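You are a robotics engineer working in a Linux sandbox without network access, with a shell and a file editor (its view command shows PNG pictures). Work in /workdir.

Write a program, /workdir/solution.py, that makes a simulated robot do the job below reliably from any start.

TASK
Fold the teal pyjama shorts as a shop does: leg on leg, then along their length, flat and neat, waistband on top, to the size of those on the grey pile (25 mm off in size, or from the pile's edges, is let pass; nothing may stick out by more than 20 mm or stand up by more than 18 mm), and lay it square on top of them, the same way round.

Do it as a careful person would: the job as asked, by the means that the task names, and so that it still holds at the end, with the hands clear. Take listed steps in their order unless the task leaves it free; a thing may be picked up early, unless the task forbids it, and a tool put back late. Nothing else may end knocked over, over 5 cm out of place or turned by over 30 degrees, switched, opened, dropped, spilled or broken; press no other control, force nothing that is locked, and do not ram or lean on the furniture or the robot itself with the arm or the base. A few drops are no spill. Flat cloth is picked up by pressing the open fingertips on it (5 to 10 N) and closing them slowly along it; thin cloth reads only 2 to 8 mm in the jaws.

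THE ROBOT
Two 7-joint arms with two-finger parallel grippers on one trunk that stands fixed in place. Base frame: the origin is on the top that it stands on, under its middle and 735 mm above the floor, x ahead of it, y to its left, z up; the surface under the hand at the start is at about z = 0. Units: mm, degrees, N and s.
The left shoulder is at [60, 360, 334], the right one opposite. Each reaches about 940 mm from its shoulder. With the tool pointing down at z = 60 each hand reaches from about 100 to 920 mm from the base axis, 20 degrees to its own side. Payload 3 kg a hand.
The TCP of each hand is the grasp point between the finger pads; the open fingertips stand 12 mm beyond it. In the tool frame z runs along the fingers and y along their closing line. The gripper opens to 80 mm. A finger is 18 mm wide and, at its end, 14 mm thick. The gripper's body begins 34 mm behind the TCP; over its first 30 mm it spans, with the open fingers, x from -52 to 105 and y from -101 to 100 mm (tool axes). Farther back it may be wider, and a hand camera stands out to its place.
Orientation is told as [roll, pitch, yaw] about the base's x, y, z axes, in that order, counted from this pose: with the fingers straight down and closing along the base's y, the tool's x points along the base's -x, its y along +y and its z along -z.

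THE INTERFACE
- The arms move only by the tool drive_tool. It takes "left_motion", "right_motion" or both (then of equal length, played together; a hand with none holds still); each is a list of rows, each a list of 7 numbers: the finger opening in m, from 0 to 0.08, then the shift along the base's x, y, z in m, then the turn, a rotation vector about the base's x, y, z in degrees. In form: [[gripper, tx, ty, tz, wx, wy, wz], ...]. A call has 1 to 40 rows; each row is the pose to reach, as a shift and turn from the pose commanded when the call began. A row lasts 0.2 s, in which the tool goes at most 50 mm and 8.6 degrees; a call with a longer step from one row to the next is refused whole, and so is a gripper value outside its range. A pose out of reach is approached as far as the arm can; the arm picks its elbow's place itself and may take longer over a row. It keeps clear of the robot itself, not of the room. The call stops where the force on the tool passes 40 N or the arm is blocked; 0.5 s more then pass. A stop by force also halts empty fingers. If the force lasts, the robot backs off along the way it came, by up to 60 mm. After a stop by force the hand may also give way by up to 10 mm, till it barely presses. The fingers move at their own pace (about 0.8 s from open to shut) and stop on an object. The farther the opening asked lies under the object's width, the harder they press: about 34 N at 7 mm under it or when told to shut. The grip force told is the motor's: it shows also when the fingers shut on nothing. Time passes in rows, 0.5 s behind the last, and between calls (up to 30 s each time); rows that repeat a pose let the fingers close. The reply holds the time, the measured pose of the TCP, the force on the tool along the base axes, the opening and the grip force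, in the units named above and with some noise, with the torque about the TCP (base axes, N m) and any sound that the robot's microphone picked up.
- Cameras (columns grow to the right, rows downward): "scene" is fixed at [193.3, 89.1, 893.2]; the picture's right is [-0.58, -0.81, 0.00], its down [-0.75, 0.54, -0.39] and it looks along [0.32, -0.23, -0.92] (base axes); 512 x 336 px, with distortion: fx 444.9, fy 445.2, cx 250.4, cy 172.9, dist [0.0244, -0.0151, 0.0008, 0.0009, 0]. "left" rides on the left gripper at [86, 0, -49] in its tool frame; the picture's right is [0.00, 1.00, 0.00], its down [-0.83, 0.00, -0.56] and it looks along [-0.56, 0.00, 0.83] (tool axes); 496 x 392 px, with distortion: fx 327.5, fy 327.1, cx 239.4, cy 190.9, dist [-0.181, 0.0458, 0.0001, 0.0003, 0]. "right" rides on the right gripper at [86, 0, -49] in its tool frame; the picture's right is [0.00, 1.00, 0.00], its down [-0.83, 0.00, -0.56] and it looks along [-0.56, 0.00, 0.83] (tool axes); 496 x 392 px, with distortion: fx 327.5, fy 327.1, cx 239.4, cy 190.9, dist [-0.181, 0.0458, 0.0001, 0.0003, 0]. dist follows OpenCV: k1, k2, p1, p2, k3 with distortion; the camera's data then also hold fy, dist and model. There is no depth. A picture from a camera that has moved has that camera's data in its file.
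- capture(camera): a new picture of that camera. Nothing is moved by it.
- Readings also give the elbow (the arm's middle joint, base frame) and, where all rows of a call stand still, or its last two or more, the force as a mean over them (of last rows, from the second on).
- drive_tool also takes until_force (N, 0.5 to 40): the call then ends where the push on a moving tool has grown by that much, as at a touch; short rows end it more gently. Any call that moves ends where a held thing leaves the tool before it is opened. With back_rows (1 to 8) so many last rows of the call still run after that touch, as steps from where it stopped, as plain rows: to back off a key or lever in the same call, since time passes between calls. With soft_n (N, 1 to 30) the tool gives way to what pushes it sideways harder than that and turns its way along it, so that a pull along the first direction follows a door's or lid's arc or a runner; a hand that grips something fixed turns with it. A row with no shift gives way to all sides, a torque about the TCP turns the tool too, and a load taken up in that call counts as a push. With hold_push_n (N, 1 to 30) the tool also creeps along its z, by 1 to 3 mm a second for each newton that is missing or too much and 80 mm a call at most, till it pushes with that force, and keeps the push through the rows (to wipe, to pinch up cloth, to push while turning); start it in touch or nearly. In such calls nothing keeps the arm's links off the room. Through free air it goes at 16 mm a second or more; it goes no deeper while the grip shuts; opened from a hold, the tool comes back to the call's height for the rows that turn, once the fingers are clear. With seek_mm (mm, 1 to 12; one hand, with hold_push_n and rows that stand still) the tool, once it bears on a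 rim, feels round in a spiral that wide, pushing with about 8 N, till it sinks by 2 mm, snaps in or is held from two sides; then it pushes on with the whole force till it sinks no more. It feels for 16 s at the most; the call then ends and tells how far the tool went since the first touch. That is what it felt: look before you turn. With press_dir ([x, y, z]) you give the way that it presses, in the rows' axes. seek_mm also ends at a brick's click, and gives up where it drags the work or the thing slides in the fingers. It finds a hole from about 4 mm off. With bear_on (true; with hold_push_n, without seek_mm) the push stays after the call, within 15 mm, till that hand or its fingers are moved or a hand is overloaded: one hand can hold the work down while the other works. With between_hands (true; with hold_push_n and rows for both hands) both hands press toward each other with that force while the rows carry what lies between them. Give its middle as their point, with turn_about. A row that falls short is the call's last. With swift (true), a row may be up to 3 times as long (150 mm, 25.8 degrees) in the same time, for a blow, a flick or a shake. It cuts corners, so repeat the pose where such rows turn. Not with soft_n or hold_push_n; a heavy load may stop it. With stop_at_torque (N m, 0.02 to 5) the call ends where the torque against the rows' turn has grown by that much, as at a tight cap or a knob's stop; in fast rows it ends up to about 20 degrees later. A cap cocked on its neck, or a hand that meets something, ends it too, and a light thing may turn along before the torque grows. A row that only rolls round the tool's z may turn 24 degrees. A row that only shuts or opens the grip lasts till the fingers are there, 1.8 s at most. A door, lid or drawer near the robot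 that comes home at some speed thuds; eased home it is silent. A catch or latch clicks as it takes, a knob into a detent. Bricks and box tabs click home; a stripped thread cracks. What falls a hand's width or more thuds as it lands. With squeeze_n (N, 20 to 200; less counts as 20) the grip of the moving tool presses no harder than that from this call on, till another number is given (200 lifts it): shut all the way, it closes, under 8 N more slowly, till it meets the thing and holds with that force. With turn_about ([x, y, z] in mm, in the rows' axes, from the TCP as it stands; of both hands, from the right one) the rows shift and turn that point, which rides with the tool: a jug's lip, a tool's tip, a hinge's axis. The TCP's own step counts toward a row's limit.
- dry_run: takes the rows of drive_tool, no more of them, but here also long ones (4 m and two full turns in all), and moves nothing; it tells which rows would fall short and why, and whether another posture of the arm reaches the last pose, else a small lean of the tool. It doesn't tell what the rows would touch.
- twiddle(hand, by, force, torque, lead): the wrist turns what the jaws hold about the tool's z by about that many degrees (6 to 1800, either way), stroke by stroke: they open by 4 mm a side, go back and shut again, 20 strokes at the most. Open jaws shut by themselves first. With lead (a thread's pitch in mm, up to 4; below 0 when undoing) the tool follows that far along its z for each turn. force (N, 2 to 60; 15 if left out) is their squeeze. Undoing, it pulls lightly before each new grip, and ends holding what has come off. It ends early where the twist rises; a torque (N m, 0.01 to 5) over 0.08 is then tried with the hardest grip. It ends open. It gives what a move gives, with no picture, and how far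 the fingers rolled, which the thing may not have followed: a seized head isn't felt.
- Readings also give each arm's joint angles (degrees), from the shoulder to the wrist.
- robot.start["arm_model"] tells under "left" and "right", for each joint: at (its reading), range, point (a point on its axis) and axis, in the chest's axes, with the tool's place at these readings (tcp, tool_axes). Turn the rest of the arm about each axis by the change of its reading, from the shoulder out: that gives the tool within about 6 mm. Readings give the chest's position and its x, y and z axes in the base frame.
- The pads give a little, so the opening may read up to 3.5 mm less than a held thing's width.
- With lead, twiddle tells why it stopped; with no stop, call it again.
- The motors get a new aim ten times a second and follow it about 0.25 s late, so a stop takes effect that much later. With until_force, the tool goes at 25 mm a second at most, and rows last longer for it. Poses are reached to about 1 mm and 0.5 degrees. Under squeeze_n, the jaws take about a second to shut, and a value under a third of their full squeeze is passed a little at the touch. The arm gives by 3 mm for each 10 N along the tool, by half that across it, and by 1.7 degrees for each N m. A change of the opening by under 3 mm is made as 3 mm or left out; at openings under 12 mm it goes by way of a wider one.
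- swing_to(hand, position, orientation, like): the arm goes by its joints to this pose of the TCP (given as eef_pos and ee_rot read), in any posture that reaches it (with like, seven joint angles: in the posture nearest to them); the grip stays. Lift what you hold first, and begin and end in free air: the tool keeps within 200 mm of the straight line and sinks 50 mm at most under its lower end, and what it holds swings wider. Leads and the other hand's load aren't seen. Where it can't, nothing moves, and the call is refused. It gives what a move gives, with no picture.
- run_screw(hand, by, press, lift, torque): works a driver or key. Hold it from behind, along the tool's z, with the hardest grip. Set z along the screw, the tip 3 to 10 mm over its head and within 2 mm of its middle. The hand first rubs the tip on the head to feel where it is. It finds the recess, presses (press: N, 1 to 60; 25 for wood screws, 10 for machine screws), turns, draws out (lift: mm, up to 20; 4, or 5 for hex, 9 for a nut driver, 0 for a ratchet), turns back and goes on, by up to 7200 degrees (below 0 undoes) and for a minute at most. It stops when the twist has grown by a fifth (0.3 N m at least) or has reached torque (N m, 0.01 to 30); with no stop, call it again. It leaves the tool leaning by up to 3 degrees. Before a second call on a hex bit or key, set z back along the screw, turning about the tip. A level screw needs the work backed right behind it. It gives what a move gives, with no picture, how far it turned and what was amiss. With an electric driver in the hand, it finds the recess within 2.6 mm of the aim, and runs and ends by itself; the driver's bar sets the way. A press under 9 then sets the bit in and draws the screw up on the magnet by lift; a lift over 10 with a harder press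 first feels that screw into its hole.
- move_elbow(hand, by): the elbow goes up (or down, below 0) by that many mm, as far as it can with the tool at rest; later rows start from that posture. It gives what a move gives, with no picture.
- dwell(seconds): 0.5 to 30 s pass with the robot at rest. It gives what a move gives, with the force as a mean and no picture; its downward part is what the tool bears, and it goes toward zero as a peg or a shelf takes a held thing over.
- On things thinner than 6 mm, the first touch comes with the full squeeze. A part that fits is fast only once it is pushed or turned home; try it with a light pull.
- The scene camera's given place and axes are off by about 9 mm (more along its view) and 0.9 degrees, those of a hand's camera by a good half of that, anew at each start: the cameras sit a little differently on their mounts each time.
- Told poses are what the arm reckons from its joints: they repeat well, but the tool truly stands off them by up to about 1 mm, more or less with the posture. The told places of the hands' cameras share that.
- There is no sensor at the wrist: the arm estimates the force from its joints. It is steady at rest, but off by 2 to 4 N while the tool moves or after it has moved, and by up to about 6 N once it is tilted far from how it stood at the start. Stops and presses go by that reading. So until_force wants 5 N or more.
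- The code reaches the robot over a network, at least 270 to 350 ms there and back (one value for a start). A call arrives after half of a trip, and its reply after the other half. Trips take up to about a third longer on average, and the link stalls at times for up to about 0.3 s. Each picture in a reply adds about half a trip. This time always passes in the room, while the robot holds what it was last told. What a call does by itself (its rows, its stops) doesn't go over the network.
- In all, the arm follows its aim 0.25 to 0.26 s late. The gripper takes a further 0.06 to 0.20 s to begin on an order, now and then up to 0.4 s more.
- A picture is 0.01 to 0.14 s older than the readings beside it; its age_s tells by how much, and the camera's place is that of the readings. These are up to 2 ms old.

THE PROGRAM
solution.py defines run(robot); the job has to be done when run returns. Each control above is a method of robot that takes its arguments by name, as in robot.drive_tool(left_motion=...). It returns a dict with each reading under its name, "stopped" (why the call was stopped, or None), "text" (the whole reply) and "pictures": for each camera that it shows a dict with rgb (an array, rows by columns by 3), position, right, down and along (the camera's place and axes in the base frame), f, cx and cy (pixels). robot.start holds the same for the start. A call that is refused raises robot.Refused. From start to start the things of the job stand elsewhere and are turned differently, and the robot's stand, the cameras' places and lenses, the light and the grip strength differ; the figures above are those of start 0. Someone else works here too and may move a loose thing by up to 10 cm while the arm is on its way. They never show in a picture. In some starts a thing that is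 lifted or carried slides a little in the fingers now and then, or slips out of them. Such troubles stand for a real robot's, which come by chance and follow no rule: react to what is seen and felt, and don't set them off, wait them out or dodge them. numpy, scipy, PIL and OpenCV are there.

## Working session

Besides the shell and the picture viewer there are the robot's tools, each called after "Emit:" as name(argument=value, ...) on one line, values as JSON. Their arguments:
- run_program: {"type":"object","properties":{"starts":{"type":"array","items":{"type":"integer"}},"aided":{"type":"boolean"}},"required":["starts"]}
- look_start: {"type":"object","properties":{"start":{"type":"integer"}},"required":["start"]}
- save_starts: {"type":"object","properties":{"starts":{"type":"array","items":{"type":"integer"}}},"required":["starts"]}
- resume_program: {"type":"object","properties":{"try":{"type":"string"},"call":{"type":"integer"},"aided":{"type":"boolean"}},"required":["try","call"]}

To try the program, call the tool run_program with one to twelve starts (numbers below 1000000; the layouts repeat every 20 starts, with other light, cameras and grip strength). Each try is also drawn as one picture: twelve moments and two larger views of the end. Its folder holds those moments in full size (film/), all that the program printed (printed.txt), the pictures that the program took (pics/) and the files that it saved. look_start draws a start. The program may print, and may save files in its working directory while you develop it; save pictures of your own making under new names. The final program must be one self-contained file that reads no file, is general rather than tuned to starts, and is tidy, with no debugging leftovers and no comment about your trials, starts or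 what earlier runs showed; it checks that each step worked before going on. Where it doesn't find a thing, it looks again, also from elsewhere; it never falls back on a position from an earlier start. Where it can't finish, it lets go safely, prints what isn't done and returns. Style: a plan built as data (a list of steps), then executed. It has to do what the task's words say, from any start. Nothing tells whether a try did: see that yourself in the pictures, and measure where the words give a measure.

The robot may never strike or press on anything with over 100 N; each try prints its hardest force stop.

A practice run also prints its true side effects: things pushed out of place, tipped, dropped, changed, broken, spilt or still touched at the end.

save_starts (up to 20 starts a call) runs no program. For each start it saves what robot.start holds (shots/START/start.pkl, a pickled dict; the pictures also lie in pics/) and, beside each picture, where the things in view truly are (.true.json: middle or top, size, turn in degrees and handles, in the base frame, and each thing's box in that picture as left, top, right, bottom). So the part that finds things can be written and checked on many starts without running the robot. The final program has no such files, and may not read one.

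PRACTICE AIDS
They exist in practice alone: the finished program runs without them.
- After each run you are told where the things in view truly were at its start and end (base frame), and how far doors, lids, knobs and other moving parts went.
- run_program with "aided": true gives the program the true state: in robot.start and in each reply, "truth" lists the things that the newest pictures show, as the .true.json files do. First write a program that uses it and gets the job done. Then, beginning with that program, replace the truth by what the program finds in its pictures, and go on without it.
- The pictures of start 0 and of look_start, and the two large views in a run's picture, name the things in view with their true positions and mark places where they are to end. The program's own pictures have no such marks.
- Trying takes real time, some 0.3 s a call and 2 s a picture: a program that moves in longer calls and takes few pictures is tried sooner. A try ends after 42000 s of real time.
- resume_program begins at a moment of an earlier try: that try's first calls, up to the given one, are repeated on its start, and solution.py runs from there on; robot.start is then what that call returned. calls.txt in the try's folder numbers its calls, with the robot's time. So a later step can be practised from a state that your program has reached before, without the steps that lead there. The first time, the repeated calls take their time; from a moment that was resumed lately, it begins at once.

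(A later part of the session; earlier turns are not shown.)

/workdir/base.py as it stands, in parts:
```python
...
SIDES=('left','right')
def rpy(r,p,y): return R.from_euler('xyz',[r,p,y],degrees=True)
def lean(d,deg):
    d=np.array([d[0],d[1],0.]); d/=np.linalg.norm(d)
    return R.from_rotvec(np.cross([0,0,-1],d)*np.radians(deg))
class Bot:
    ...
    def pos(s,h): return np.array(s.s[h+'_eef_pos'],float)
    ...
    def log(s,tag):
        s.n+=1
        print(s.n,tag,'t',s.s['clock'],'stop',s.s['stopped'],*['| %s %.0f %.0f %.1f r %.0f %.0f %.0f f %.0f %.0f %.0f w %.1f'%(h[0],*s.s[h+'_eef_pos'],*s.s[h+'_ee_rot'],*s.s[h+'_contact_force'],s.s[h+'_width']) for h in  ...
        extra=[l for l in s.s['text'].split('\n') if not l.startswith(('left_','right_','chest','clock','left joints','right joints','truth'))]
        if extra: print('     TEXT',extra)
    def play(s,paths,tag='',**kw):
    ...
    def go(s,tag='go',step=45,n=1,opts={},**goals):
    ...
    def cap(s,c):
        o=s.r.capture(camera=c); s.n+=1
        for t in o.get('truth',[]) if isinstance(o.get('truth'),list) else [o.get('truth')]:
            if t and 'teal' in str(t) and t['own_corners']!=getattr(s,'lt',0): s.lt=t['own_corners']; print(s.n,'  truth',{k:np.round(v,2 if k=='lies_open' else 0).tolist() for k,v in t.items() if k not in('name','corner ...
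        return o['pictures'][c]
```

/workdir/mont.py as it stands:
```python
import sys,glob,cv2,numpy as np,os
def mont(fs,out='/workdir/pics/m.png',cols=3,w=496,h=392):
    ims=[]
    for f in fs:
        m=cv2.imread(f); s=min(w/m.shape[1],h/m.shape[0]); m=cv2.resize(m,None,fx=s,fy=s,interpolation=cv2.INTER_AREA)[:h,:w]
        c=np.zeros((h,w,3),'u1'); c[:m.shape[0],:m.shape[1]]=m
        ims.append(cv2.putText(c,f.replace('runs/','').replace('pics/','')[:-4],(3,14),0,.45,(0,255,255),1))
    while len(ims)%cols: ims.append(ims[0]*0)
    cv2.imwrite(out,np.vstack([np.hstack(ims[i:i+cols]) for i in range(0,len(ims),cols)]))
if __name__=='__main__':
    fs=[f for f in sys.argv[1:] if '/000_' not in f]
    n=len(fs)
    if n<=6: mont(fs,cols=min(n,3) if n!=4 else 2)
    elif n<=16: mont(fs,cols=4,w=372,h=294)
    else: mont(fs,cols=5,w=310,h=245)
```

View /workdir/pics/m.png

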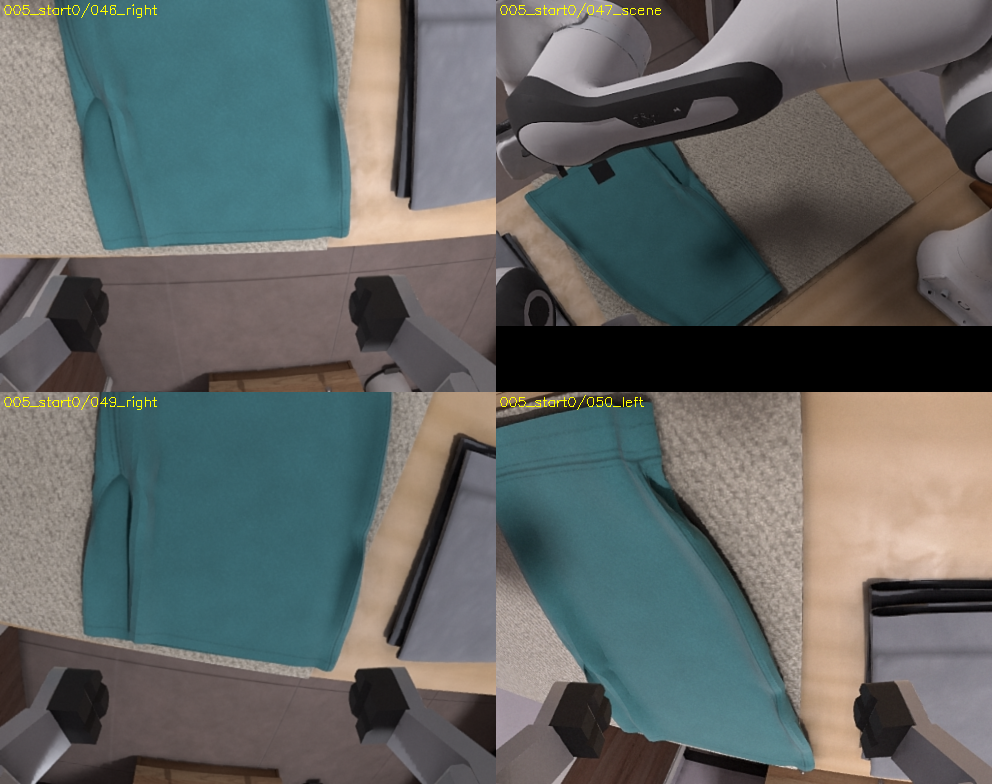

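```bash
cd /workdir; cat >> base.py <<'E'
    def pinch(s,spec,force=7,drag=0.0):
        # spec: hand -> (edge xy, inward dir, depth, gap, rot, z)
        T={}
        for h,(e,n,d,gap,r,z) in spec.items():
            T[h]=np.r_[np.array(e)+np.array(n)*(d-gap)/2,z]
        s.go(**{h:(T[h]+[0,0,60],v[4],v[2]+v[3]) for h,v in spec.items()})
        s.go(step=25,**{h:(T[h],v[4],v[2]+v[3]) for h,v in spec.items()})
        k=int(min(v[2]+v[3] for v in spec.values())/4)
        a={}
        for h,(e,n,d,gap,r,z) in spec.items():
            w=d+gap
            a[h+'_motion']=[[float(g/1000),*(np.array(n)*(w-g)/2000*(1-drag)).tolist(),0,0,0,0] for g in [w]*4+list(np.linspace(w,0,k+1))+[0,0]]; s.g[h]=0
        s.s=s.r.drive_tool(**a,hold_push_n=force); s.log('pinch')
def unproject(p,uv,z):
    K=np.array([[p['f'],0,p['cx']],[0,p.get('fy',p['f']),p['cy']],[0,0,1]])
    n=cv2.undistortPointsIter(np.asarray(uv,'f8').reshape(-1,1,2),K,np.array(p.get('dist',[0]*5),'f8'),None,None,(3,30,1e-8)).reshape(-1,2)
    d=n[:,:1]*p['right']+n[:,1:]*p['down']+p['along']
    return (p['position']+d*((z-p['position'][2])/d[:,2:]))[:,:2]
def teal(p):
    a=cv2.GaussianBlur(p['rgb'].astype('f4'),(0,0),0.8)
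    return ((a[...,1]-a[...,0])/(a[...,1]+a[...,0]+5)>0.10).astype('u1')
def outline(p,z):
    c=max(cv2.findContours(teal(p),cv2.RETR_EXTERNAL,cv2.CHAIN_APPROX_NONE)[0],key=cv2.contourArea)
    return unproject(p,c[:,0],z)
E
cat > e4.py <<'E'
def stage1(b):
    I=rpy(0,0,0)
    b.go(left=([330,0,200],I,44),right=([640,-372,150],I,44))
    b.pinch({'left':([245,-260],[0,1],28,16,I,34),'right':([650,-391],[0,1],28,16,I,34)})
    b.cap('left'); b.cap('right')
    A={h:b.pos(h) for h in SIDES}
    B={'left':np.array([252,135-38,35.]),'right':np.array([662,245-38,33.])}
    Hh={'left':150,'right':250}
    RR={'left':I,'right':lean([1,0.5],20)}
    def P(h,t):
        u=(1-np.cos(np.pi*t))/2
        p=A[h]+(B[h]-A[h])*u+[0,0,Hh[h]*np.sin(np.pi*t)]
        return p,R.from_rotvec(RR[h].as_rotvec()*u**2),0
    for a,c in [(0,0.2),(0.2,1)]:
        b.play({h:[P(h,t) for t in np.linspace(a,c,int((c-a)*30)+1)[1:]] for h in SIDES},'fold')
        b.cap('left'); b.cap('right')
    b.go(left=(b.pos('left')+[0,15,0],None,40),right=(b.pos('right')+[0,15,0],None,40),n=3)
    b.go(left=(b.pos('left')+[0,15,50],None,40),right=(b.pos('right')+[-10,10,50],None,40),n=3)
    b.go(left=([400,420,250],rpy(0,0,0),80),right=([450,50,430],rpy(0,22,0),80))
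def stage2(b):
    I=rpy(0,0,0)
    o=outline(b.cap('right'),14)
    xf=222+275
    m=o[abs(o[:,0]-xf)<8]; yl,yr=m[:,1].max(),m[:,1].min(); print(yl,yr)
    b.go(left=([xf,yl+30,150],I,60),right=([xf,yr-30,150],I,60))
    b.pinch({'left':([xf,yl],[0,-1],40,14,lean([0,-1],4),36),'right':([xf,yr],[0,1],32,16,lean([0,1],4),40)})
    b.cap('left'); b.cap('right')
    b.go(step=25,**{h:(b.pos(h)+[0,0,100],None,0) for h in SIDES})
    b.cap('left'); b.cap('right')
    b.go(step=30,**{h:(b.pos(h)+[-200,0,170],None,0) for h in SIDES})
    b.cap('left'); b.cap('right'); b.cap('scene')
def run(robot):
    b=Bot(robot); stage1(b); stage2(b)
E
cat base.py e4.py > solution.py
```

```text
(no output)
```

Emit:
run_program(starts=[0], aided=true)

```text
start 0: the program ran to its end; ended at 51 s after 29 calls; force stops 0; side effects: pyjama shorts is still touched; picture: runs/006_start0/film.png
truly, at the start (base frame, mm): teal pyjama shorts middle [464.0, -69.0, 10.0], its own corners (two of the hem, then the upper outer ends) [[696.0, -391.0, 13.0], [708.0, 244.0, 13.0], [227.0, 135.0, 14.0], [219.0, -258.0, 18.0]], the middle of its top edge [222.0, -64.0, 9.0], 100% lying open; pressing board middle [462.0, -69.0, 4.0], turned 89.0 degrees; folded grey shorts middle [507.0, 490.0, 24.0], turned 97.0 degrees; folded grey shorts middle [514.0, 488.0, 8.0], turned 95.0 degrees
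truly, at the end (base frame, mm): teal pyjama shorts middle [375.0, 138.0, 80.0], its own corners (two of the hem, then the upper outer ends) [[279.0, 231.0, 127.0], [707.0, 241.0, 15.0], [227.0, 133.0, 12.0], [180.0, 200.0, 58.0]], the middle of its top edge [219.0, 34.0, 20.0], 35% lying open; pressing board middle [462.0, -68.0, 4.0], turned 89.0 degrees
d t 21.6 stop None | l 252 97 35.6 r 0 0 0 f 2 2 0 w 3.6 | r 662 208 34.9 r 9 -18 -1 f -1 1 3 w 2.4
11   truth {'centre': [465, 80, 14], 'top_z': 46, 'own_corners': [[696, 193, 35], [707, 245, 11], [227, 131, 14], [230, 92, 31]], 'lies_open': 0.49, 'neck': [223, -53, 23]}
12   truth {'centre': [465, 80, 14], 'top_z': 46, 'own_corners': [[696, 193, 35], [707, 245, 11], [227, 131, 14], [230, 92, 32]], 'lies_open': 0.49, 'neck': [223, -53, 23]}
13 go t 25.5 stop None | l 252 112 35.0 r 0 0 0 f -1 1 -1 w 39.6 | r 662 222 32.3 r 9 -18 -1 f 1 0 1 w 40.4
14 go t 27.0 stop None | l 252 127 85.0 r 0 0 0 f 0 1 -1 w 39.6 | r 652 231 82.5 r 9 -18 -1 f 2 -1 2 w 40.4
15 go t 30.2 stop None | l 399 421 249.6 r -0 0 0 f -0 0 -1 w 79.6 | r 450 50 429.7 r 0 22 -0 f 1 0 0 w 80.0
16   truth {'centre': [464, 83, 13], 'top_z': 36, 'own_corners': [[699, 255, 31], [707, 245, 9], [227, 132, 13], [228, 134, 36]], 'lies_open': 0.51, 'neck': [223, -52, 24]}
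218.5199515795302 -54.33240678446718
17 go t 33.6 stop None | l 498 247 150.7 r 0 0 0 f 0 1 -1 w 59.6 | r 497 -84 151.0 r -0 0 0 f 1 -0 0 w 60.0
18 go t 35.4 stop None | l 496 206 95.6 r -4 -0 -0 f 0 1 1 w 53.6 | r 497 -46 99.2 r 4 -0 0 f 1 0 2 w 48.0
19 go t 37.0 stop None | l 497 206 35.7 r -4 -0 -0 f -0 2 1 w 53.6 | r 498 -46 40.0 r 4 0 0 f 2 -0 2 w 48.0
20 pinch t 41.6 stop None | l 497 178 23.0 r -4 -0 0 f -2 4 7 w 4.0 | r 498 -21 24.6 r 4 0 0 f 0 -2 7 w 0.0
21   truth {'centre': [464, 83, 13], 'top_z': 39, 'own_corners': [[682, 263, 31], [707, 245, 10], [227, 132, 14], [228, 135, 36]], 'lies_open': 0.5, 'neck': [224, -52, 26]}
23 go t 44.4 stop None | l 496 177 120.6 r -4 -0 0 f 0 1 -2 w 3.8 | r 497 -21 122.0 r 4 0 0 f 0 -0 1 w 0.0
24   truth {'centre': [463, 90, 24], 'top_z': 136, 'own_corners': [[615, 278, 15], [707, 244, 12], [227, 132, 12], [241, 168, 27]], 'lies_open': 0.5, 'neck': [226, -20, 34]}
26 go t 49.1 stop None | l 296 177 290.0 r -4 0 0 f 1 2 -1 w 3.8 | r 297 -22 291.6 r 4 0 0 f 2 -0 2 w 0.0
27   truth {'centre': [375, 138, 81], 'top_z': 306, 'own_corners': [[280, 232, 127], [707, 241, 15], [227, 133, 12], [180, 200, 58]], 'lies_open': 0.35, 'neck': [219, 34, 20]}
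28   truth {'centre': [375, 138, 80], 'top_z': 306, 'own_corners': [[280, 230, 127], [707, 241, 15], [227, 133, 12], [180, 200, 58]], 'lies_open': 0.35, 'neck': [219, 34, 20]}
29   truth {'centre': [375, 138, 81], 'top_z': 306, 'own_corners': [[279, 229, 127], [707, 241, 15], [227, 133, 12], [180, 201, 58]], 'lies_open': 0.35, 'neck': [219, 34, 20]}
```

```bash
cd /workdir; d=$(ls -d runs/* | tail -1); python3 mont.py $d/pics/*.png; head -16 $d/printed.txt
```

```text
1 go t 2.7 stop None | l 329 -0 200.5 r 0 -0 -0 f 0 2 -2 w 44.0 | r 640 -372 149.5 r 0 0 0 f 2 1 1 w 44.0
2 go t 5.0 stop None | l 245 -254 93.6 r 0 0 0 f -0 3 -1 w 44.0 | r 650 -384 94.6 r -0 -0 0 f 1 0 1 w 44.0
3 go t 6.5 stop None | l 245 -254 34.0 r -0 0 -0 f 0 1 0 w 44.0 | r 650 -385 34.1 r -0 0 -0 f 3 0 2 w 44.0
4 pinch t 10.9 stop None | l 245 -236 23.0 r -0 -0 -0 f 1 -5 8 w 3.6 | r 649 -364 21.4 r -0 -0 0 f -2 -1 8 w 3.6
5   truth {'centre': [464, -69, 10], 'top_z': 33, 'own_corners': [[679, -378, 25], [707, 244, 13], [227, 131, 17], [223, -242, 18]], 'lies_open': 1, 'neck': [222, -64, 9]}
7 fold t 15.0 stop None | l 246 -200 107.0 r 0 0 0 f 2 1 -2 w 3.6 | r 651 -308 167.3 r 0 -0 -0 f 1 2 -0 w 2.4
8   truth {'centre': [464, -60, 32], 'top_z': 174, 'own_corners': [[684, -322, 163], [707, 244, 13], [227, 131, 16], [223, -204, 102]], 'lies_open': 0.91, 'neck': [222, -63, 9]}
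10 fold t 21.6 stop None | l 252 97 35.6 r 0 0 0 f 2 2 0 w 3.6 | r 662 208 34.9 r 9 -18 -1 f -1 1 3 w 2.4
11   truth {'centre': [465, 80, 14], 'top_z': 46, 'own_corners': [[696, 193, 35], [707, 245, 11], [227, 131, 14], [230, 92, 31]], 'lies_open': 0.49, 'neck': [223, -53, 23]}
12   truth {'centre': [465, 80, 14], 'top_z': 46, 'own_corners': [[696, 193, 35], [707, 245, 11], [227, 131, 14], [230, 92, 32]], 'lies_open': 0.49, 'neck': [223, -53, 23]}
13 go t 25.5 stop None | l 252 112 35.0 r 0 0 0 f -1 1 -1 w 39.6 | r 662 222 32.3 r 9 -18 -1 f 1 0 1 w 40.4
14 go t 27.0 stop None | l 252 127 85.0 r 0 0 0 f 0 1 -1 w 39.6 | r 652 231 82.5 r 9 -18 -1 f 2 -1 2 w 40.4
15 go t 30.2 stop None | l 399 421 249.6 r -0 0 0 f -0 0 -1 w 79.6 | r 450 50 429.7 r 0 22 -0 f 1 0 0 w 80.0
16   truth {'centre': [464, 83, 13], 'top_z': 36, 'own_corners': [[699, 255, 31], [707, 245, 9], [227, 132, 13], [228, 134, 36]], 'lies_open': 0.51, 'neck': [223, -52, 24]}
218.5199515795302 -54.33240678446718
17 go t 33.6 stop None | l 498 247 150.7 r 0 0 0 f 0 1 -1 w 59.6 | r 497 -84 151.0 r -0 0 0 f 1 -0 0 w 60.0
```

View /workdir/pics/m.png

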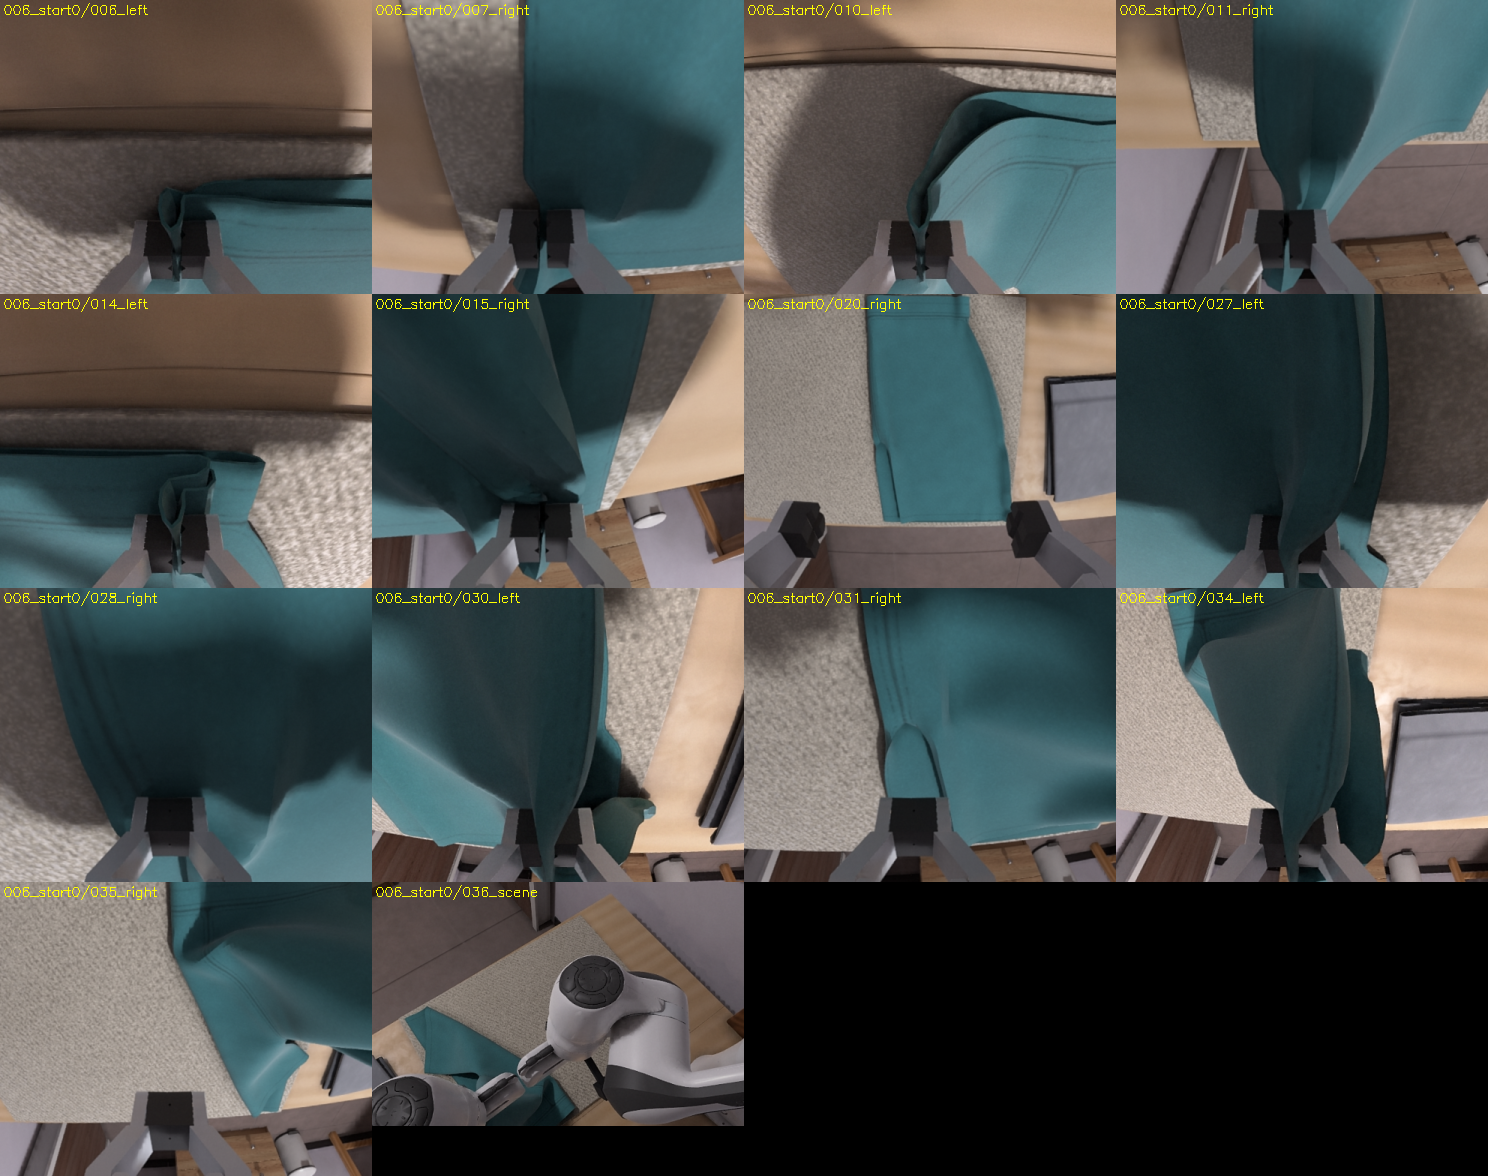

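```bash
cd /workdir; cat >> base.py <<'E'
def scoop(s,spec,force=8,drag=0.0,z0=7,rate=4):
    # spec: hand -> (edge xy, inward dir, depth, gap, tilt0, tilt1, yaw)
    def pose(v,t):
        e,n,d,gap,a0,a1,yaw=v; n=np.array(n,float); n/=np.linalg.norm(n)
        a=a0+(a1-a0)*t; w0=min(80,(d+gap)/np.cos(np.radians(a0))); w=w0*(1-t)
        c,sn=np.cos(np.radians(a)),np.sin(np.radians(a))
        u=-gap+(d+gap)*t*(1-drag/2)
        p=np.r_[np.array(e)+n*(u+w/2*c-12*sn),z0+14*sn+w/2*sn+12*c]
        return p,lean(n,a)*rpy(0,0,yaw),w
    s.go(**{h:(pose(v,0)[0]+[0,0,50],*pose(v,0)[1:]) for h,v in spec.items()})
    s.go(step=25,**{h:(pose(v,0)[0]+[0,0,5],*pose(v,0)[1:]) for h,v in spec.items()})
    k=int(min(pose(v,0)[2] for v in spec.values())/rate); a={}
    for h,v in spec.items():
        p0,r0,_=pose(v,0); s.g[h]=0
        a[h+'_motion']=np.array([[w/1000,*((p-p0)/1000),*(r*r0.inv()).as_rotvec(degrees=True)] for p,r,w in [pose(v,t) for t in [0]*3+list(np.linspace(0,1,k+1))+[1,1]]]).tolist()
    s.s=s.r.drive_tool(**a,hold_push_n=force,press_dir=[0,0,-1]); s.log('scoop')
E
cat > e5.py <<'E'
def run(robot):
    b=Bot(robot); xf=497; yl,yr=218.5,-54.3
    scoop(b,{'left':([xf,yl],[0,-1],42,16,15,15,0),'right':([xf,yr],[0,1],36,18,15,15,0)})
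    b.cap('left'); b.cap('right')
    b.go(step=25,**{h:(b.pos(h)+[0,0,100],None,0) for h in SIDES})
    b.cap('left'); b.cap('right'); b.cap('scene')
E
cat base.py e5.py > solution.py; cat > last.sh <<'E'
cd /workdir; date; d=$(ls -d runs/* | tail -1); python3 mont.py $(ls $d/pics/*.png | tail -${1:-6})
E
```

```text
(no output)
```

Emit:
resume_program(try="006_start0", call=17, aided=true)

```text
start 0: the program ran to its end; ended at 43 s after 9 calls; force stops 1, the hardest at 41 N; side effects: none; picture: runs/007_start0/film.png
truly, at the start (base frame, mm): teal pyjama shorts middle [464.0, -69.0, 10.0], its own corners (two of the hem, then the upper outer ends) [[696.0, -391.0, 13.0], [708.0, 244.0, 13.0], [227.0, 135.0, 14.0], [219.0, -258.0, 18.0]], the middle of its top edge [222.0, -64.0, 9.0], 100% lying open; pressing board middle [462.0, -69.0, 4.0], turned 89.0 degrees; folded grey shorts middle [507.0, 490.0, 24.0], turned 97.0 degrees; folded grey shorts middle [514.0, 488.0, 8.0], turned 95.0 degrees
truly, at the end (base frame, mm): teal pyjama shorts middle [464.0, 83.0, 13.0], its own corners (two of the hem, then the upper outer ends) [[699.0, 255.0, 31.0], [707.0, 245.0, 9.0], [227.0, 132.0, 14.0], [228.0, 134.0, 36.0]], the middle of its top edge [223.0, -53.0, 23.0], 51% lying open; pressing board middle [462.0, -68.0, 4.0], turned 89.0 degrees; folded grey shorts middle [514.0, 488.0, 8.0], turned 95.0 degrees; folded grey shorts middle [507.0, 490.0, 24.0], turned 97.0 degrees
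1 go t 34.9 stop None | l 496 209 79.2 r -15 -0 0 f 0 2 1 w 59.6 | r 498 -48 80.0 r 15 0 0 f -0 0 2 w 57.0
2 go t 36.2 stop None | l 496 210 35.1 r -15 0 -0 f -0 2 -1 w 59.6 | r 497 -48 33.1 r 15 0 0 f 3 -2 1 w 57.0
3 scoop t 38.3 stop stopped in row 6 (left hand): the force on the tool passed its limit at 41 N (the readings are from after the stop); the commanded pose is now the measured one | l 496 208 28.9 r -14 0 -0 f -0 1 0 w 51.2 | r 497 -47 28.0 r 14 -0 -0 f 2 -1 1 w 47.0
     TEXT ['stops so far: 1, the hardest at 41 N', 'stopped in row 6 (left hand): the force on the tool passed its limit at 41 N (the readings are from after the stop); the commanded pose is now the measured one']
4   truth {'centre': [464, 83, 13], 'top_z': 36, 'own_corners': [[699, 254, 31], [707, 245, 9], [227, 132, 14], [228, 134, 36]], 'lies_open': 0.51, 'neck': [223, -52, 24]}
6 go t 41.0 stop None | l 496 208 128.5 r -14 0 -0 f 1 2 0 w 0.0 | r 496 -48 127.8 r 15 0 -0 f 0 1 -0 w 0.0
     TEXT ['stops so far: 1, the hardest at 41 N']
7   truth {'centre': [464, 83, 13], 'top_z': 36, 'own_corners': [[699, 255, 31], [707, 245, 9], [227, 132, 14], [228, 134, 36]], 'lies_open': 0.51, 'neck': [223, -53, 23]}
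```

```bash
bash /workdir/last.sh 5
```

```text
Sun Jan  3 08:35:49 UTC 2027
```

View /workdir/pics/m.png

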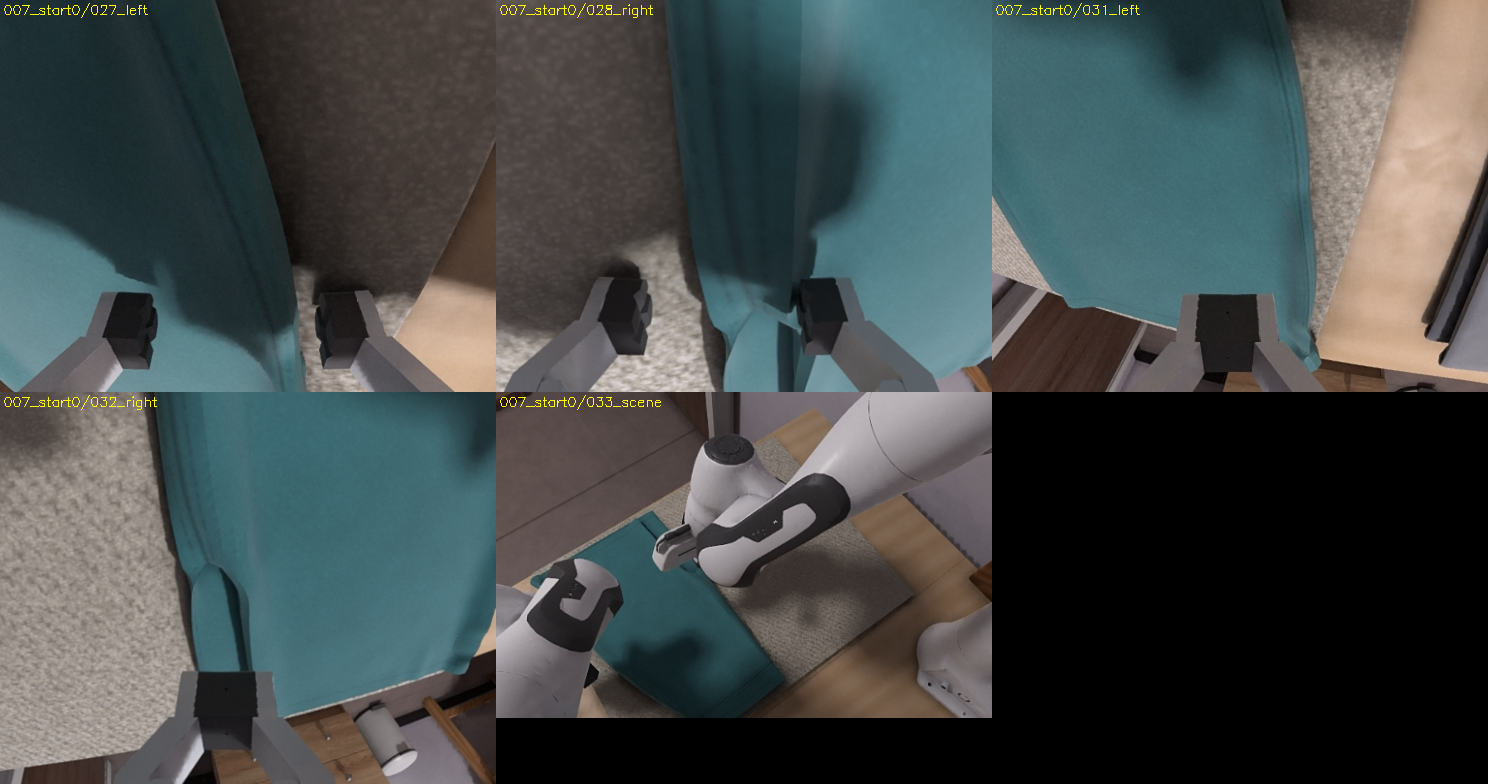

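```bash
cd /workdir; python3 - <<'E'
s=open('base.py').read()
i=s.index("    k=int(min(pose(v,0)")
s=s[:i]+'''    k=int(min(pose(v,0)[2] for v in spec.values())/rate/segs)
    for j in range(segs):
        a={}
        for h,v in spec.items():
            p0,r0,_=pose(v,j/segs); s.g[h]=0
            a[h+'_motion']=np.array([[w/1000,*((p-p0)/1000),*(r*r0.inv()).as_rotvec(degrees=True)] for p,r,w in [pose(v,t) for t in [0]*(7 if j==0 else 0)+list(np.linspace(j/segs,(j+1)/segs,k+1))+([1,1] if j==segs-1 else [])]]).tolist()
        s.s=s.r.drive_tool(**a,hold_push_n=force,press_dir=[0,0,-1]); s.log('scoop')
        if segs>1:
            for h in spec: s.cap(h)
'''
s=s.replace("rate=4):","rate=4,segs=1):").replace("[0,0,5],*","[0,0,3],*")
open('base.py','w').write(s)
E
cat > e5.py <<'E'
def run(robot):
    b=Bot(robot); xf=497; yl,yr=218.5,-54.3
    scoop(b,{'left':([xf,yl],[0,-1],42,16,15,15,0),'right':([xf,yr],[0,1],40,14,15,15,0)},force=5,segs=4,rate=3.3)
    b.go(step=25,**{h:(b.pos(h)+[0,0,100],None,0) for h in SIDES})
    b.cap('left'); b.cap('right'); b.cap('scene')
E
cat base.py e5.py > solution.py
```

```text
(no output)
```

Emit:
resume_program(try="006_start0", call=17, aided=true)

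```text
start 0: the program ran to its end; ended at 58 s after 18 calls; force stops 3, the hardest at 40 N; side effects: pyjama shorts is still touched; picture: runs/008_start0/film.png
truly, at the start (base frame, mm): teal pyjama shorts middle [464.0, -69.0, 10.0], its own corners (two of the hem, then the upper outer ends) [[696.0, -391.0, 13.0], [708.0, 244.0, 13.0], [227.0, 135.0, 14.0], [219.0, -258.0, 18.0]], the middle of its top edge [222.0, -64.0, 9.0], 100% lying open; pressing board middle [462.0, -69.0, 4.0], turned 89.0 degrees; folded grey shorts middle [507.0, 490.0, 24.0], turned 97.0 degrees; folded grey shorts middle [514.0, 488.0, 8.0], turned 95.0 degrees
truly, at the end (base frame, mm): teal pyjama shorts middle [467.0, 77.0, 42.0], its own corners (two of the hem, then the upper outer ends) [[651.0, 256.0, 19.0], [701.0, 223.0, 12.0], [247.0, 122.0, 14.0], [253.0, 119.0, 43.0]], the middle of its top edge [259.0, -60.0, 20.0], 44% lying open; pressing board middle [462.0, -68.0, 4.0], turned 89.0 degrees; folded grey shorts middle [514.0, 488.0, 8.0], turned 95.0 degrees; folded grey shorts middle [507.0, 490.0, 24.0], turned 97.0 degrees
the hardest at 40 N', 'stopped in row 11 (left hand): the force on the tool passed its limit at 40 N (the readings are from after the stop); the commanded pose is now the measured one']
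4   truth {'centre': [464, 83, 13], 'top_z': 36, 'own_corners': [[699, 255, 31], [707, 245, 9], [227, 132, 13], [228, 134, 36]], 'lies_open': 0.51, 'neck': [223, -52, 24]}
6 scoop t 42.2 stop stopped in row 4 (left hand): the force on the tool passed its limit at 40 N (the readings are from after the stop); the commanded pose is now the measured one | l 497 207 27.5 r -14 0 -0 f 1 1 2 w 37.6 | r 496 -41 27.3 r 14 0 0 f 3 0 2 w 31.2
     TEXT ['stops so far: 2, the hardest at 40 N', 'stopped in row 4 (left hand): the force on the tool passed its limit at 40 N (the readings are from after the stop); the commanded pose is now the measured one']
7   truth {'centre': [464, 83, 13], 'top_z': 36, 'own_corners': [[698, 255, 30], [707, 245, 9], [227, 132, 14], [228, 134, 36]], 'lies_open': 0.51, 'neck': [223, -53, 23]}
9 scoop t 49.4 stop stopped in row 3 (left hand): the force on the tool passed its limit at 40 N (the readings are from after the stop); the commanded pose is now the measured one | l 496 206 24.8 r -14 0 -0 f 2 1 1 w 20.0 | r 496 -41 25.3 r 14 0 0 f 2 -1 2 w 18.4
     TEXT ['stops so far: 3, the hardest at 40 N', 'stopped in row 3 (left hand): the force on the tool passed its limit at 40 N (the readings are from after the stop); the commanded pose is now the measured one']
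10   truth {'centre': [464, 82, 13], 'top_z': 38, 'own_corners': [[695, 254, 31], [707, 245, 9], [227, 132, 14], [229, 132, 38]], 'lies_open': 0.51, 'neck': [224, -53, 24]}
11   truth {'centre': [464, 82, 13], 'top_z': 38, 'own_corners': [[695, 254, 30], [707, 245, 9], [227, 132, 14], [229, 132, 38]], 'lies_open': 0.51, 'neck': [224, -53, 24]}
12 scoop t 53.3 stop None | l 497 201 23.9 r -14 0 0 f -0 4 3 w 2.8 | r 497 -35 24.7 r 14 0 0 f 1 -3 6 w 6.8
     TEXT ['stops so far: 3, the hardest at 40 N']
13   truth {'centre': [464, 82, 13], 'top_z': 43, 'own_corners': [[690, 257, 26], [707, 245, 10], [227, 132, 14], [231, 130, 40]], 'lies_open': 0.5, 'neck': [229, -54, 27]}
15 go t 56.0 stop None | l 496 199 121.8 r -14 0 0 f 1 2 -1 w 2.6 | r 495 -34 123.2 r 14 0 0 f 1 0 -0 w 6.2
     TEXT ['stops so far: 3, the hardest at 40 N']
16   truth {'centre': [467, 77, 42], 'top_z': 133, 'own_corners': [[651, 256, 19], [701, 223, 12], [247, 122, 14], [253, 119, 43]], 'lies_open': 0.43, 'neck': [259, -60, 20]}
```

```bash
bash /workdir/last.sh 11
```

```text
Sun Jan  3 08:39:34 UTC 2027
```

View /workdir/pics/m.png

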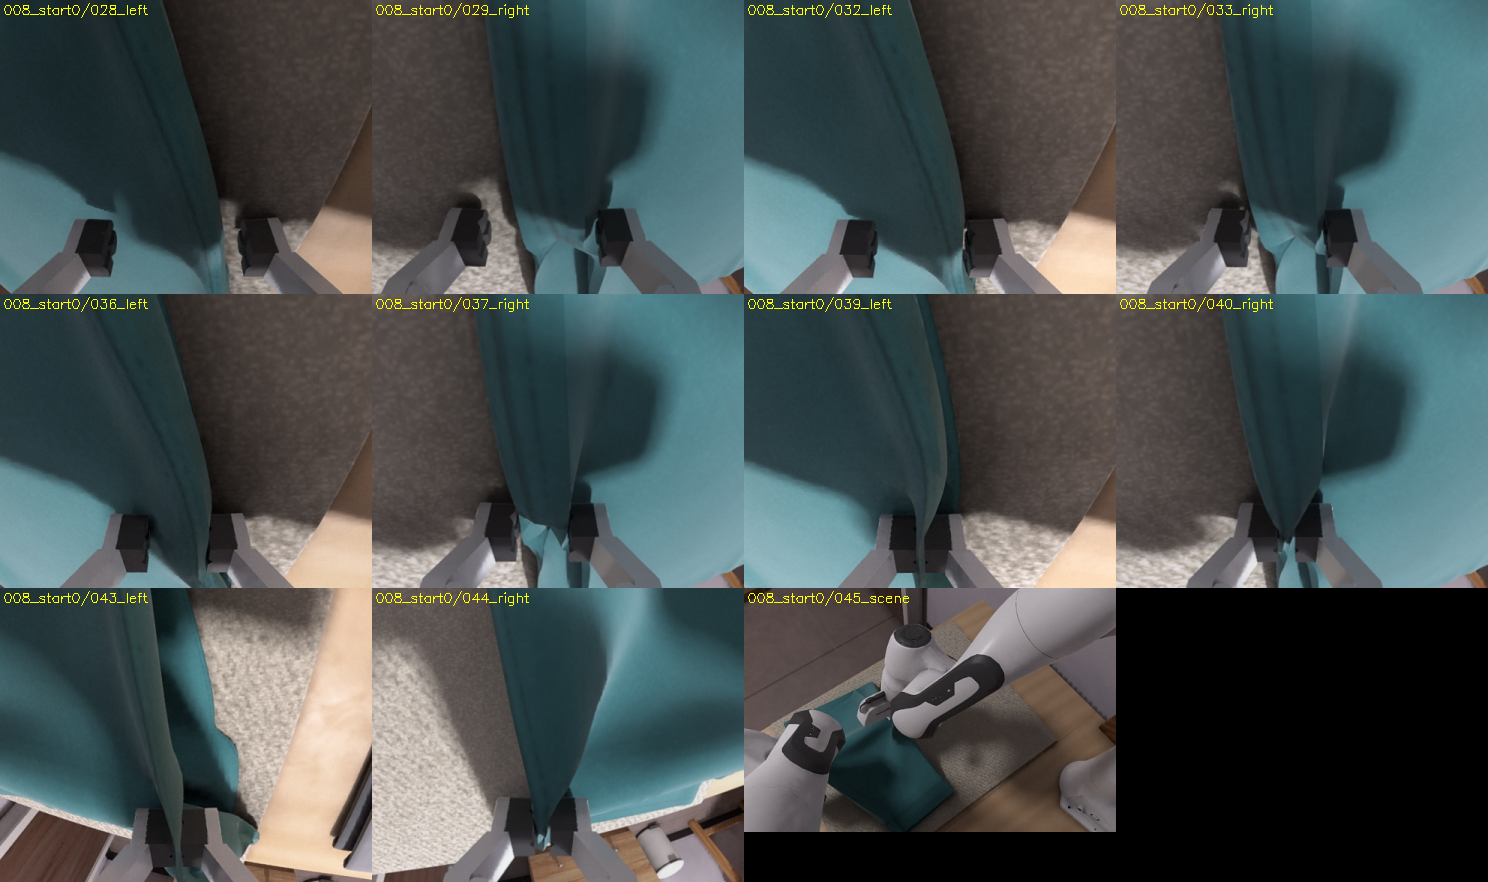

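```bash
cd /workdir; cat > e6.py <<'E'
def run(robot):
    b=Bot(robot); h='right'
    def f(tag): print(tag,b.s[h+'_eef_pos'],b.s[h+'_ee_rot'][0],b.s[h+'_contact_force'],b.s[h+'_width'],(b.s['stopped'] or '')[:18])
    b.log=lambda t:None
    for a in [15,6,0,-10]:
      for mode in ['hold','pos']:
        r=lean([0,1],a)
        b.go(right=([240,-380,60],r,0)); b.go(step=20,right=([240,-380,27],r,0)); f('free')
        b.s=robot.drive_tool(right_motion=[[0]*7]*8,hold_push_n=5,press_dir=[0,0,-1]); f(f'{a} {mode} touch')
        kw=dict(hold_push_n=5,press_dir=[0,0,-1]) if mode=='hold' else {}
        for j in range(2):
            b.s=robot.drive_tool(right_motion=[[0,0,0.003*i,0,0,0,0] for i in range(1,8)],**kw); f('   slide')
        b.go(right=(b.pos(h)+[0,0,30],r,0))
E
cat base.py e6.py > solution.py
```

```text
(no output)
```

Emit:
run_program(starts=[0], aided=true)

```text
start 0: the program ran to its end; ended at 86 s after 48 calls; force stops 0; side effects: none; picture: runs/009_start0/film.png
truly, at the start (base frame, mm): teal pyjama shorts middle [464.0, -69.0, 10.0], its own corners (two of the hem, then the upper outer ends) [[696.0, -391.0, 13.0], [708.0, 244.0, 13.0], [227.0, 135.0, 14.0], [219.0, -258.0, 18.0]], the middle of its top edge [222.0, -64.0, 9.0], 100% lying open; pressing board middle [462.0, -69.0, 4.0], turned 89.0 degrees; folded grey shorts middle [507.0, 490.0, 24.0], turned 97.0 degrees; folded grey shorts middle [514.0, 488.0, 8.0], turned 95.0 degrees
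truly, at the end (base frame, mm): teal pyjama shorts middle [464.0, -69.0, 10.0], its own corners (two of the hem, then the upper outer ends) [[696.0, -391.0, 13.0], [708.0, 244.0, 13.0], [227.0, 135.0, 14.0], [219.0, -258.0, 18.0]], the middle of its top edge [222.0, -64.0, 9.0], 100% lying open; pressing board middle [462.0, -69.0, 4.0], turned 89.0 degrees; folded grey shorts middle [507.0, 490.0, 24.0], turned 97.0 degrees; folded grey shorts middle [514.0, 488.0, 8.0], turned 95.0 degrees
free [322.3, -339.0, 143.0] 10.7 [1.2, 0.8, 0.8] 0.0 
15 hold touch [322.5, -339.2, 137.7] 10.7 [2.2, 0.5, 0.5] 0.0 
   slide [321.9, -318.2, 132.6] 10.7 [1.4, 0.1, 0.7] 0.0 
   slide [322.4, -297.2, 127.5] 10.6 [1.2, 0.2, 1.5] 0.0 
free [321.6, -298.3, 155.2] 14.7 [0.4, 1.1, 0.4] 0.0 
15 pos touch [321.3, -299.0, 145.7] 14.7 [0.7, -0.9, 0.2] 0.0 
   slide [321.2, -277.9, 144.7] 14.7 [0.8, -0.8, 0.8] 0.0 
   slide [321.0, -256.4, 144.6] 14.7 [0.6, 0.5, 1.4] 0.0 
free [314.4, -266.9, 165.1] 14.7 [1.7, 0.5, 1.0] 0.0 
6 hold touch [314.6, -266.7, 160.4] 14.7 [1.9, -1.0, 0.5] 0.0 
   slide [314.6, -245.3, 155.6] 14.7 [0.3, 0.2, 1.2] 0.0 
   slide [314.8, -225.4, 152.1] 14.7 [1.1, -0.3, 2.2] 0.0 
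free [302.1, -251.3, 160.9] 5.6 [0.2, 0.4, 1.2] 0.0 
6 pos touch [302.1, -251.2, 157.6] 5.7 [0.6, -0.2, 1.2] 0.0 
   slide [302.1, -230.2, 158.3] 5.6 [1.0, -1.0, 1.5] 0.0 
   slide [302.5, -208.9, 158.2] 5.6 [2.3, 0.7, 0.8] 0.0 
free [293.0, -238.5, 165.1] 5.2 [0.3, -0.2, 1.8] 0.0 
0 hold touch [293.9, -238.9, 161.2] 4.8 [1.3, -0.3, 2.1] 0.0 
   slide [293.5, -218.1, 157.1] 4.8 [2.0, -0.6, 1.5] 0.0 
   slide [293.5, -196.9, 153.5] 4.8 [1.7, 0.4, 2.0] 0.0 
free [283.5, -234.4, 157.7] 0.3 [3.8, -0.2, 1.7] 0.0 
0 pos touch [283.6, -234.8, 153.4] 0.3 [3.9, -0.5, 1.7] 0.0 
   slide [283.3, -214.0, 152.5] 0.3 [2.7, -0.3, 1.3] 0.0 
   slide [283.6, -192.8, 152.5] 0.3 [0.9, -1.9, 1.5] 0.0 
free [275.7, -231.2, 156.8] -2.6 [2.3, 0.9, 1.0] 0.0 
-10 hold touch [276.7, -231.8, 152.6] -2.6 [2.6, 1.0, 1.7] 0.0 
   slide [276.3, -209.9, 147.5] -2.6 [0.8, 0.3, 0.8] 0.0 
   slide [276.4, -189.4, 142.8] -2.6 [1.6, -0.2, 1.7] 0.0 
free [266.7, -242.0, 142.1] -10.1 [2.3, 1.2, 0.7] 0.0 
-10 pos touch [266.8, -241.5, 131.4] -10.1 [2.5, 0.0, 0.2] 0.0 
   slide [266.8, -220.4, 131.4] -10.1 [1.8, -0.2, 0.4] 0.0 
   slide [267.1, -199.8, 131.1] -10.2 [1.9, 0.4, 0.6] 0.0
```

```bash
cd /workdir; head -12 runs/009*/printed.txt
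```

```text
free [322.3, -339.0, 143.0] 10.7 [1.2, 0.8, 0.8] 0.0 
15 hold touch [322.5, -339.2, 137.7] 10.7 [2.2, 0.5, 0.5] 0.0 
   slide [321.9, -318.2, 132.6] 10.7 [1.4, 0.1, 0.7] 0.0 
   slide [322.4, -297.2, 127.5] 10.6 [1.2, 0.2, 1.5] 0.0 
free [321.6, -298.3, 155.2] 14.7 [0.4, 1.1, 0.4] 0.0 
15 pos touch [321.3, -299.0, 145.7] 14.7 [0.7, -0.9, 0.2] 0.0 
   slide [321.2, -277.9, 144.7] 14.7 [0.8, -0.8, 0.8] 0.0 
   slide [321.0, -256.4, 144.6] 14.7 [0.6, 0.5, 1.4] 0.0 
free [314.4, -266.9, 165.1] 14.7 [1.7, 0.5, 1.0] 0.0 
6 hold touch [314.6, -266.7, 160.4] 14.7 [1.9, -1.0, 0.5] 0.0 
   slide [314.6, -245.3, 155.6] 14.7 [0.3, 0.2, 1.2] 0.0 
   slide [314.8, -225.4, 152.1] 14.7 [1.1, -0.3, 2.2] 0.0 
```

```bash
cd /workdir; sed -i "s/right_motion/left_motion/g; s/right=/left=/g; s/h='right'/h='left'/; s/240,-380/250,-365/g" e6.py; sed -i "s/    b.log=lambda t:None/    b.go(right=([620,-400,350],None,80),left=([330,0,200],None,0)); b.go(left=([250,-365,60],None,0)); b.log=lambda t:None/" e6.py; cat base.py e6.py > solution.py
```

```text
(no output)
```

Emit:
run_program(starts=[0])

```text
start 0: the program ran to its end; ended at 88 s after 50 calls; force stops 0; side effects: none; picture: runs/010_start0/film.png
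truly, at the start (base frame, mm): teal pyjama shorts middle [464.0, -69.0, 10.0], its own corners (two of the hem, then the upper outer ends) [[696.0, -391.0, 13.0], [708.0, 244.0, 13.0], [227.0, 135.0, 14.0], [219.0, -258.0, 18.0]], the middle of its top edge [222.0, -64.0, 9.0], 100% lying open; pressing board middle [462.0, -69.0, 4.0], turned 89.0 degrees; folded grey shorts middle [507.0, 490.0, 24.0], turned 97.0 degrees; folded grey shorts middle [514.0, 488.0, 8.0], turned 95.0 degrees
truly, at the end (base frame, mm): teal pyjama shorts middle [464.0, -68.0, 9.0], its own corners (two of the hem, then the upper outer ends) [[692.0, -392.0, 10.0], [708.0, 244.0, 12.0], [227.0, 136.0, 12.0], [224.0, -249.0, 19.0]], the middle of its top edge [222.0, -64.0, 9.0], 100% lying open; pressing board middle [462.0, -69.0, 4.0], turned 89.0 degrees
1 go t 2.7 stop None | l 329 -0 200.4 r -0 -0 0 f 0 2 -2 w 0.0 | r 620 -400 349.6 r 0 0 0 f 3 2 1 w 80.0
2 go t 5.3 stop None | l 264 -305 82.4 r -0 0 0 f -1 2 -1 w 0.0 | r 620 -400 349.8 r 0 0 0 f 3 2 1 w 80.0
     TEXT ["left hand out of reach, approached as far as the arm can: row 8 (row 8: the arm would meet the robot's body; short by 21.0 mm and 0.0 degrees)"]
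free [263.7, -305.2, 82.6] -0.2 [-0.7, 1.8, -1.2] 0.0 
15 hold touch [263.5, -305.2, 80.4] -0.2 [0.4, 1.5, -0.7] 0.0 
   slide [264.3, -284.2, 63.6] -0.2 [0.6, 1.8, -0.1] 0.0 
   slide [263.4, -263.6, 47.7] -0.2 [0.2, -0.1, -1.1] 0.0 
free [261.0, -281.6, 74.9] 15.2 [1.6, 2.1, -1.7] 0.0 
15 pos touch [261.4, -281.7, 53.9] 15.2 [0.5, 1.3, 0.0] 0.0 
   slide [261.2, -261.0, 53.9] 15.1 [0.2, 2.2, -1.4] 0.0 
   slide [261.4, -240.0, 54.2] 15.1 [-0.1, 1.5, 0.1] 0.0 
free [257.9, -278.1, 76.5] 12.2 [0.6, 2.3, -0.8] 0.0 
6 hold touch [257.9, -278.4, 59.1] 12.2 [-0.8, 1.8, -0.1] 0.0 
   slide [257.8, -257.7, 43.3] 12.2 [-0.3, 0.5, -1.6] 0.0 
   slide [257.5, -236.7, 26.8] 12.1 [-0.9, 0.7, -0.2] 0.0 
free [255.2, -280.5, 58.2] 6.2 [-0.5, 2.7, -1.3] 0.0 
6 pos touch [255.4, -280.7, 40.1] 6.2 [0.5, 2.0, 0.0] 0.0 
   slide [255.8, -259.9, 40.0] 6.2 [-0.7, 1.8, 0.4] 0.0 
   slide [254.8, -238.6, 40.4] 6.2 [0.5, 1.4, -0.8] 0.0 
free [253.1, -280.5, 66.7] 3.9 [0.5, 1.2, -1.0] 0.0 
0 hold touch [253.5, -280.4, 47.8] 3.9 [0.4, 0.8, -1.5] 0.0 
   slide [253.6, -260.1, 31.1] 3.9 [1.1, 0.4, -0.4] 0.0 
   slide [253.7, -241.7, 22.9] 3.5 [0.9, -3.4, 4.8] 0.0 
free [252.1, -282.8, 53.2] 0.3 [0.0, 2.1, -1.6] 0.0 
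0 pos touch [252.0, -283.9, 33.9] 0.3 [0.1, 0.9, -0.6] 0.0 
   slide [252.0, -262.5, 33.3] 0.2 [0.0, 1.9, -0.7] 0.0 
   slide [252.6, -241.8, 33.8] 0.2 [0.5, 0.3, -0.6] 0.0 
free [251.8, -288.1, 61.9] -3.3 [-0.2, 0.5, -0.7] 0.0 
-10 hold touch [251.4, -288.7, 44.1] -3.3 [0.0, 0.3, 0.1] 0.0 
   slide [252.3, -266.6, 31.2] -3.3 [0.2, 1.0, -0.5] 0.0 
   slide [251.7, -248.2, 23.6] -3.8 [0.9, -3.9, 4.4] 0.0 
free [251.2, -294.0, 54.2] -10.0 [0.6, -0.5, 0.6] 0.0 
-10 pos touch [250.7, -294.4, 39.0] -10.0 [0.1, 0.6, -0.5] 0.0 
   slide [250.7, -273.0, 39.3] -10.0 [0.7, 1.4, -0.3] 0.0 
   slide [251.0, -252.3, 39.2] -10.0 [0.4, 0.6, 0.2] 0.0
```

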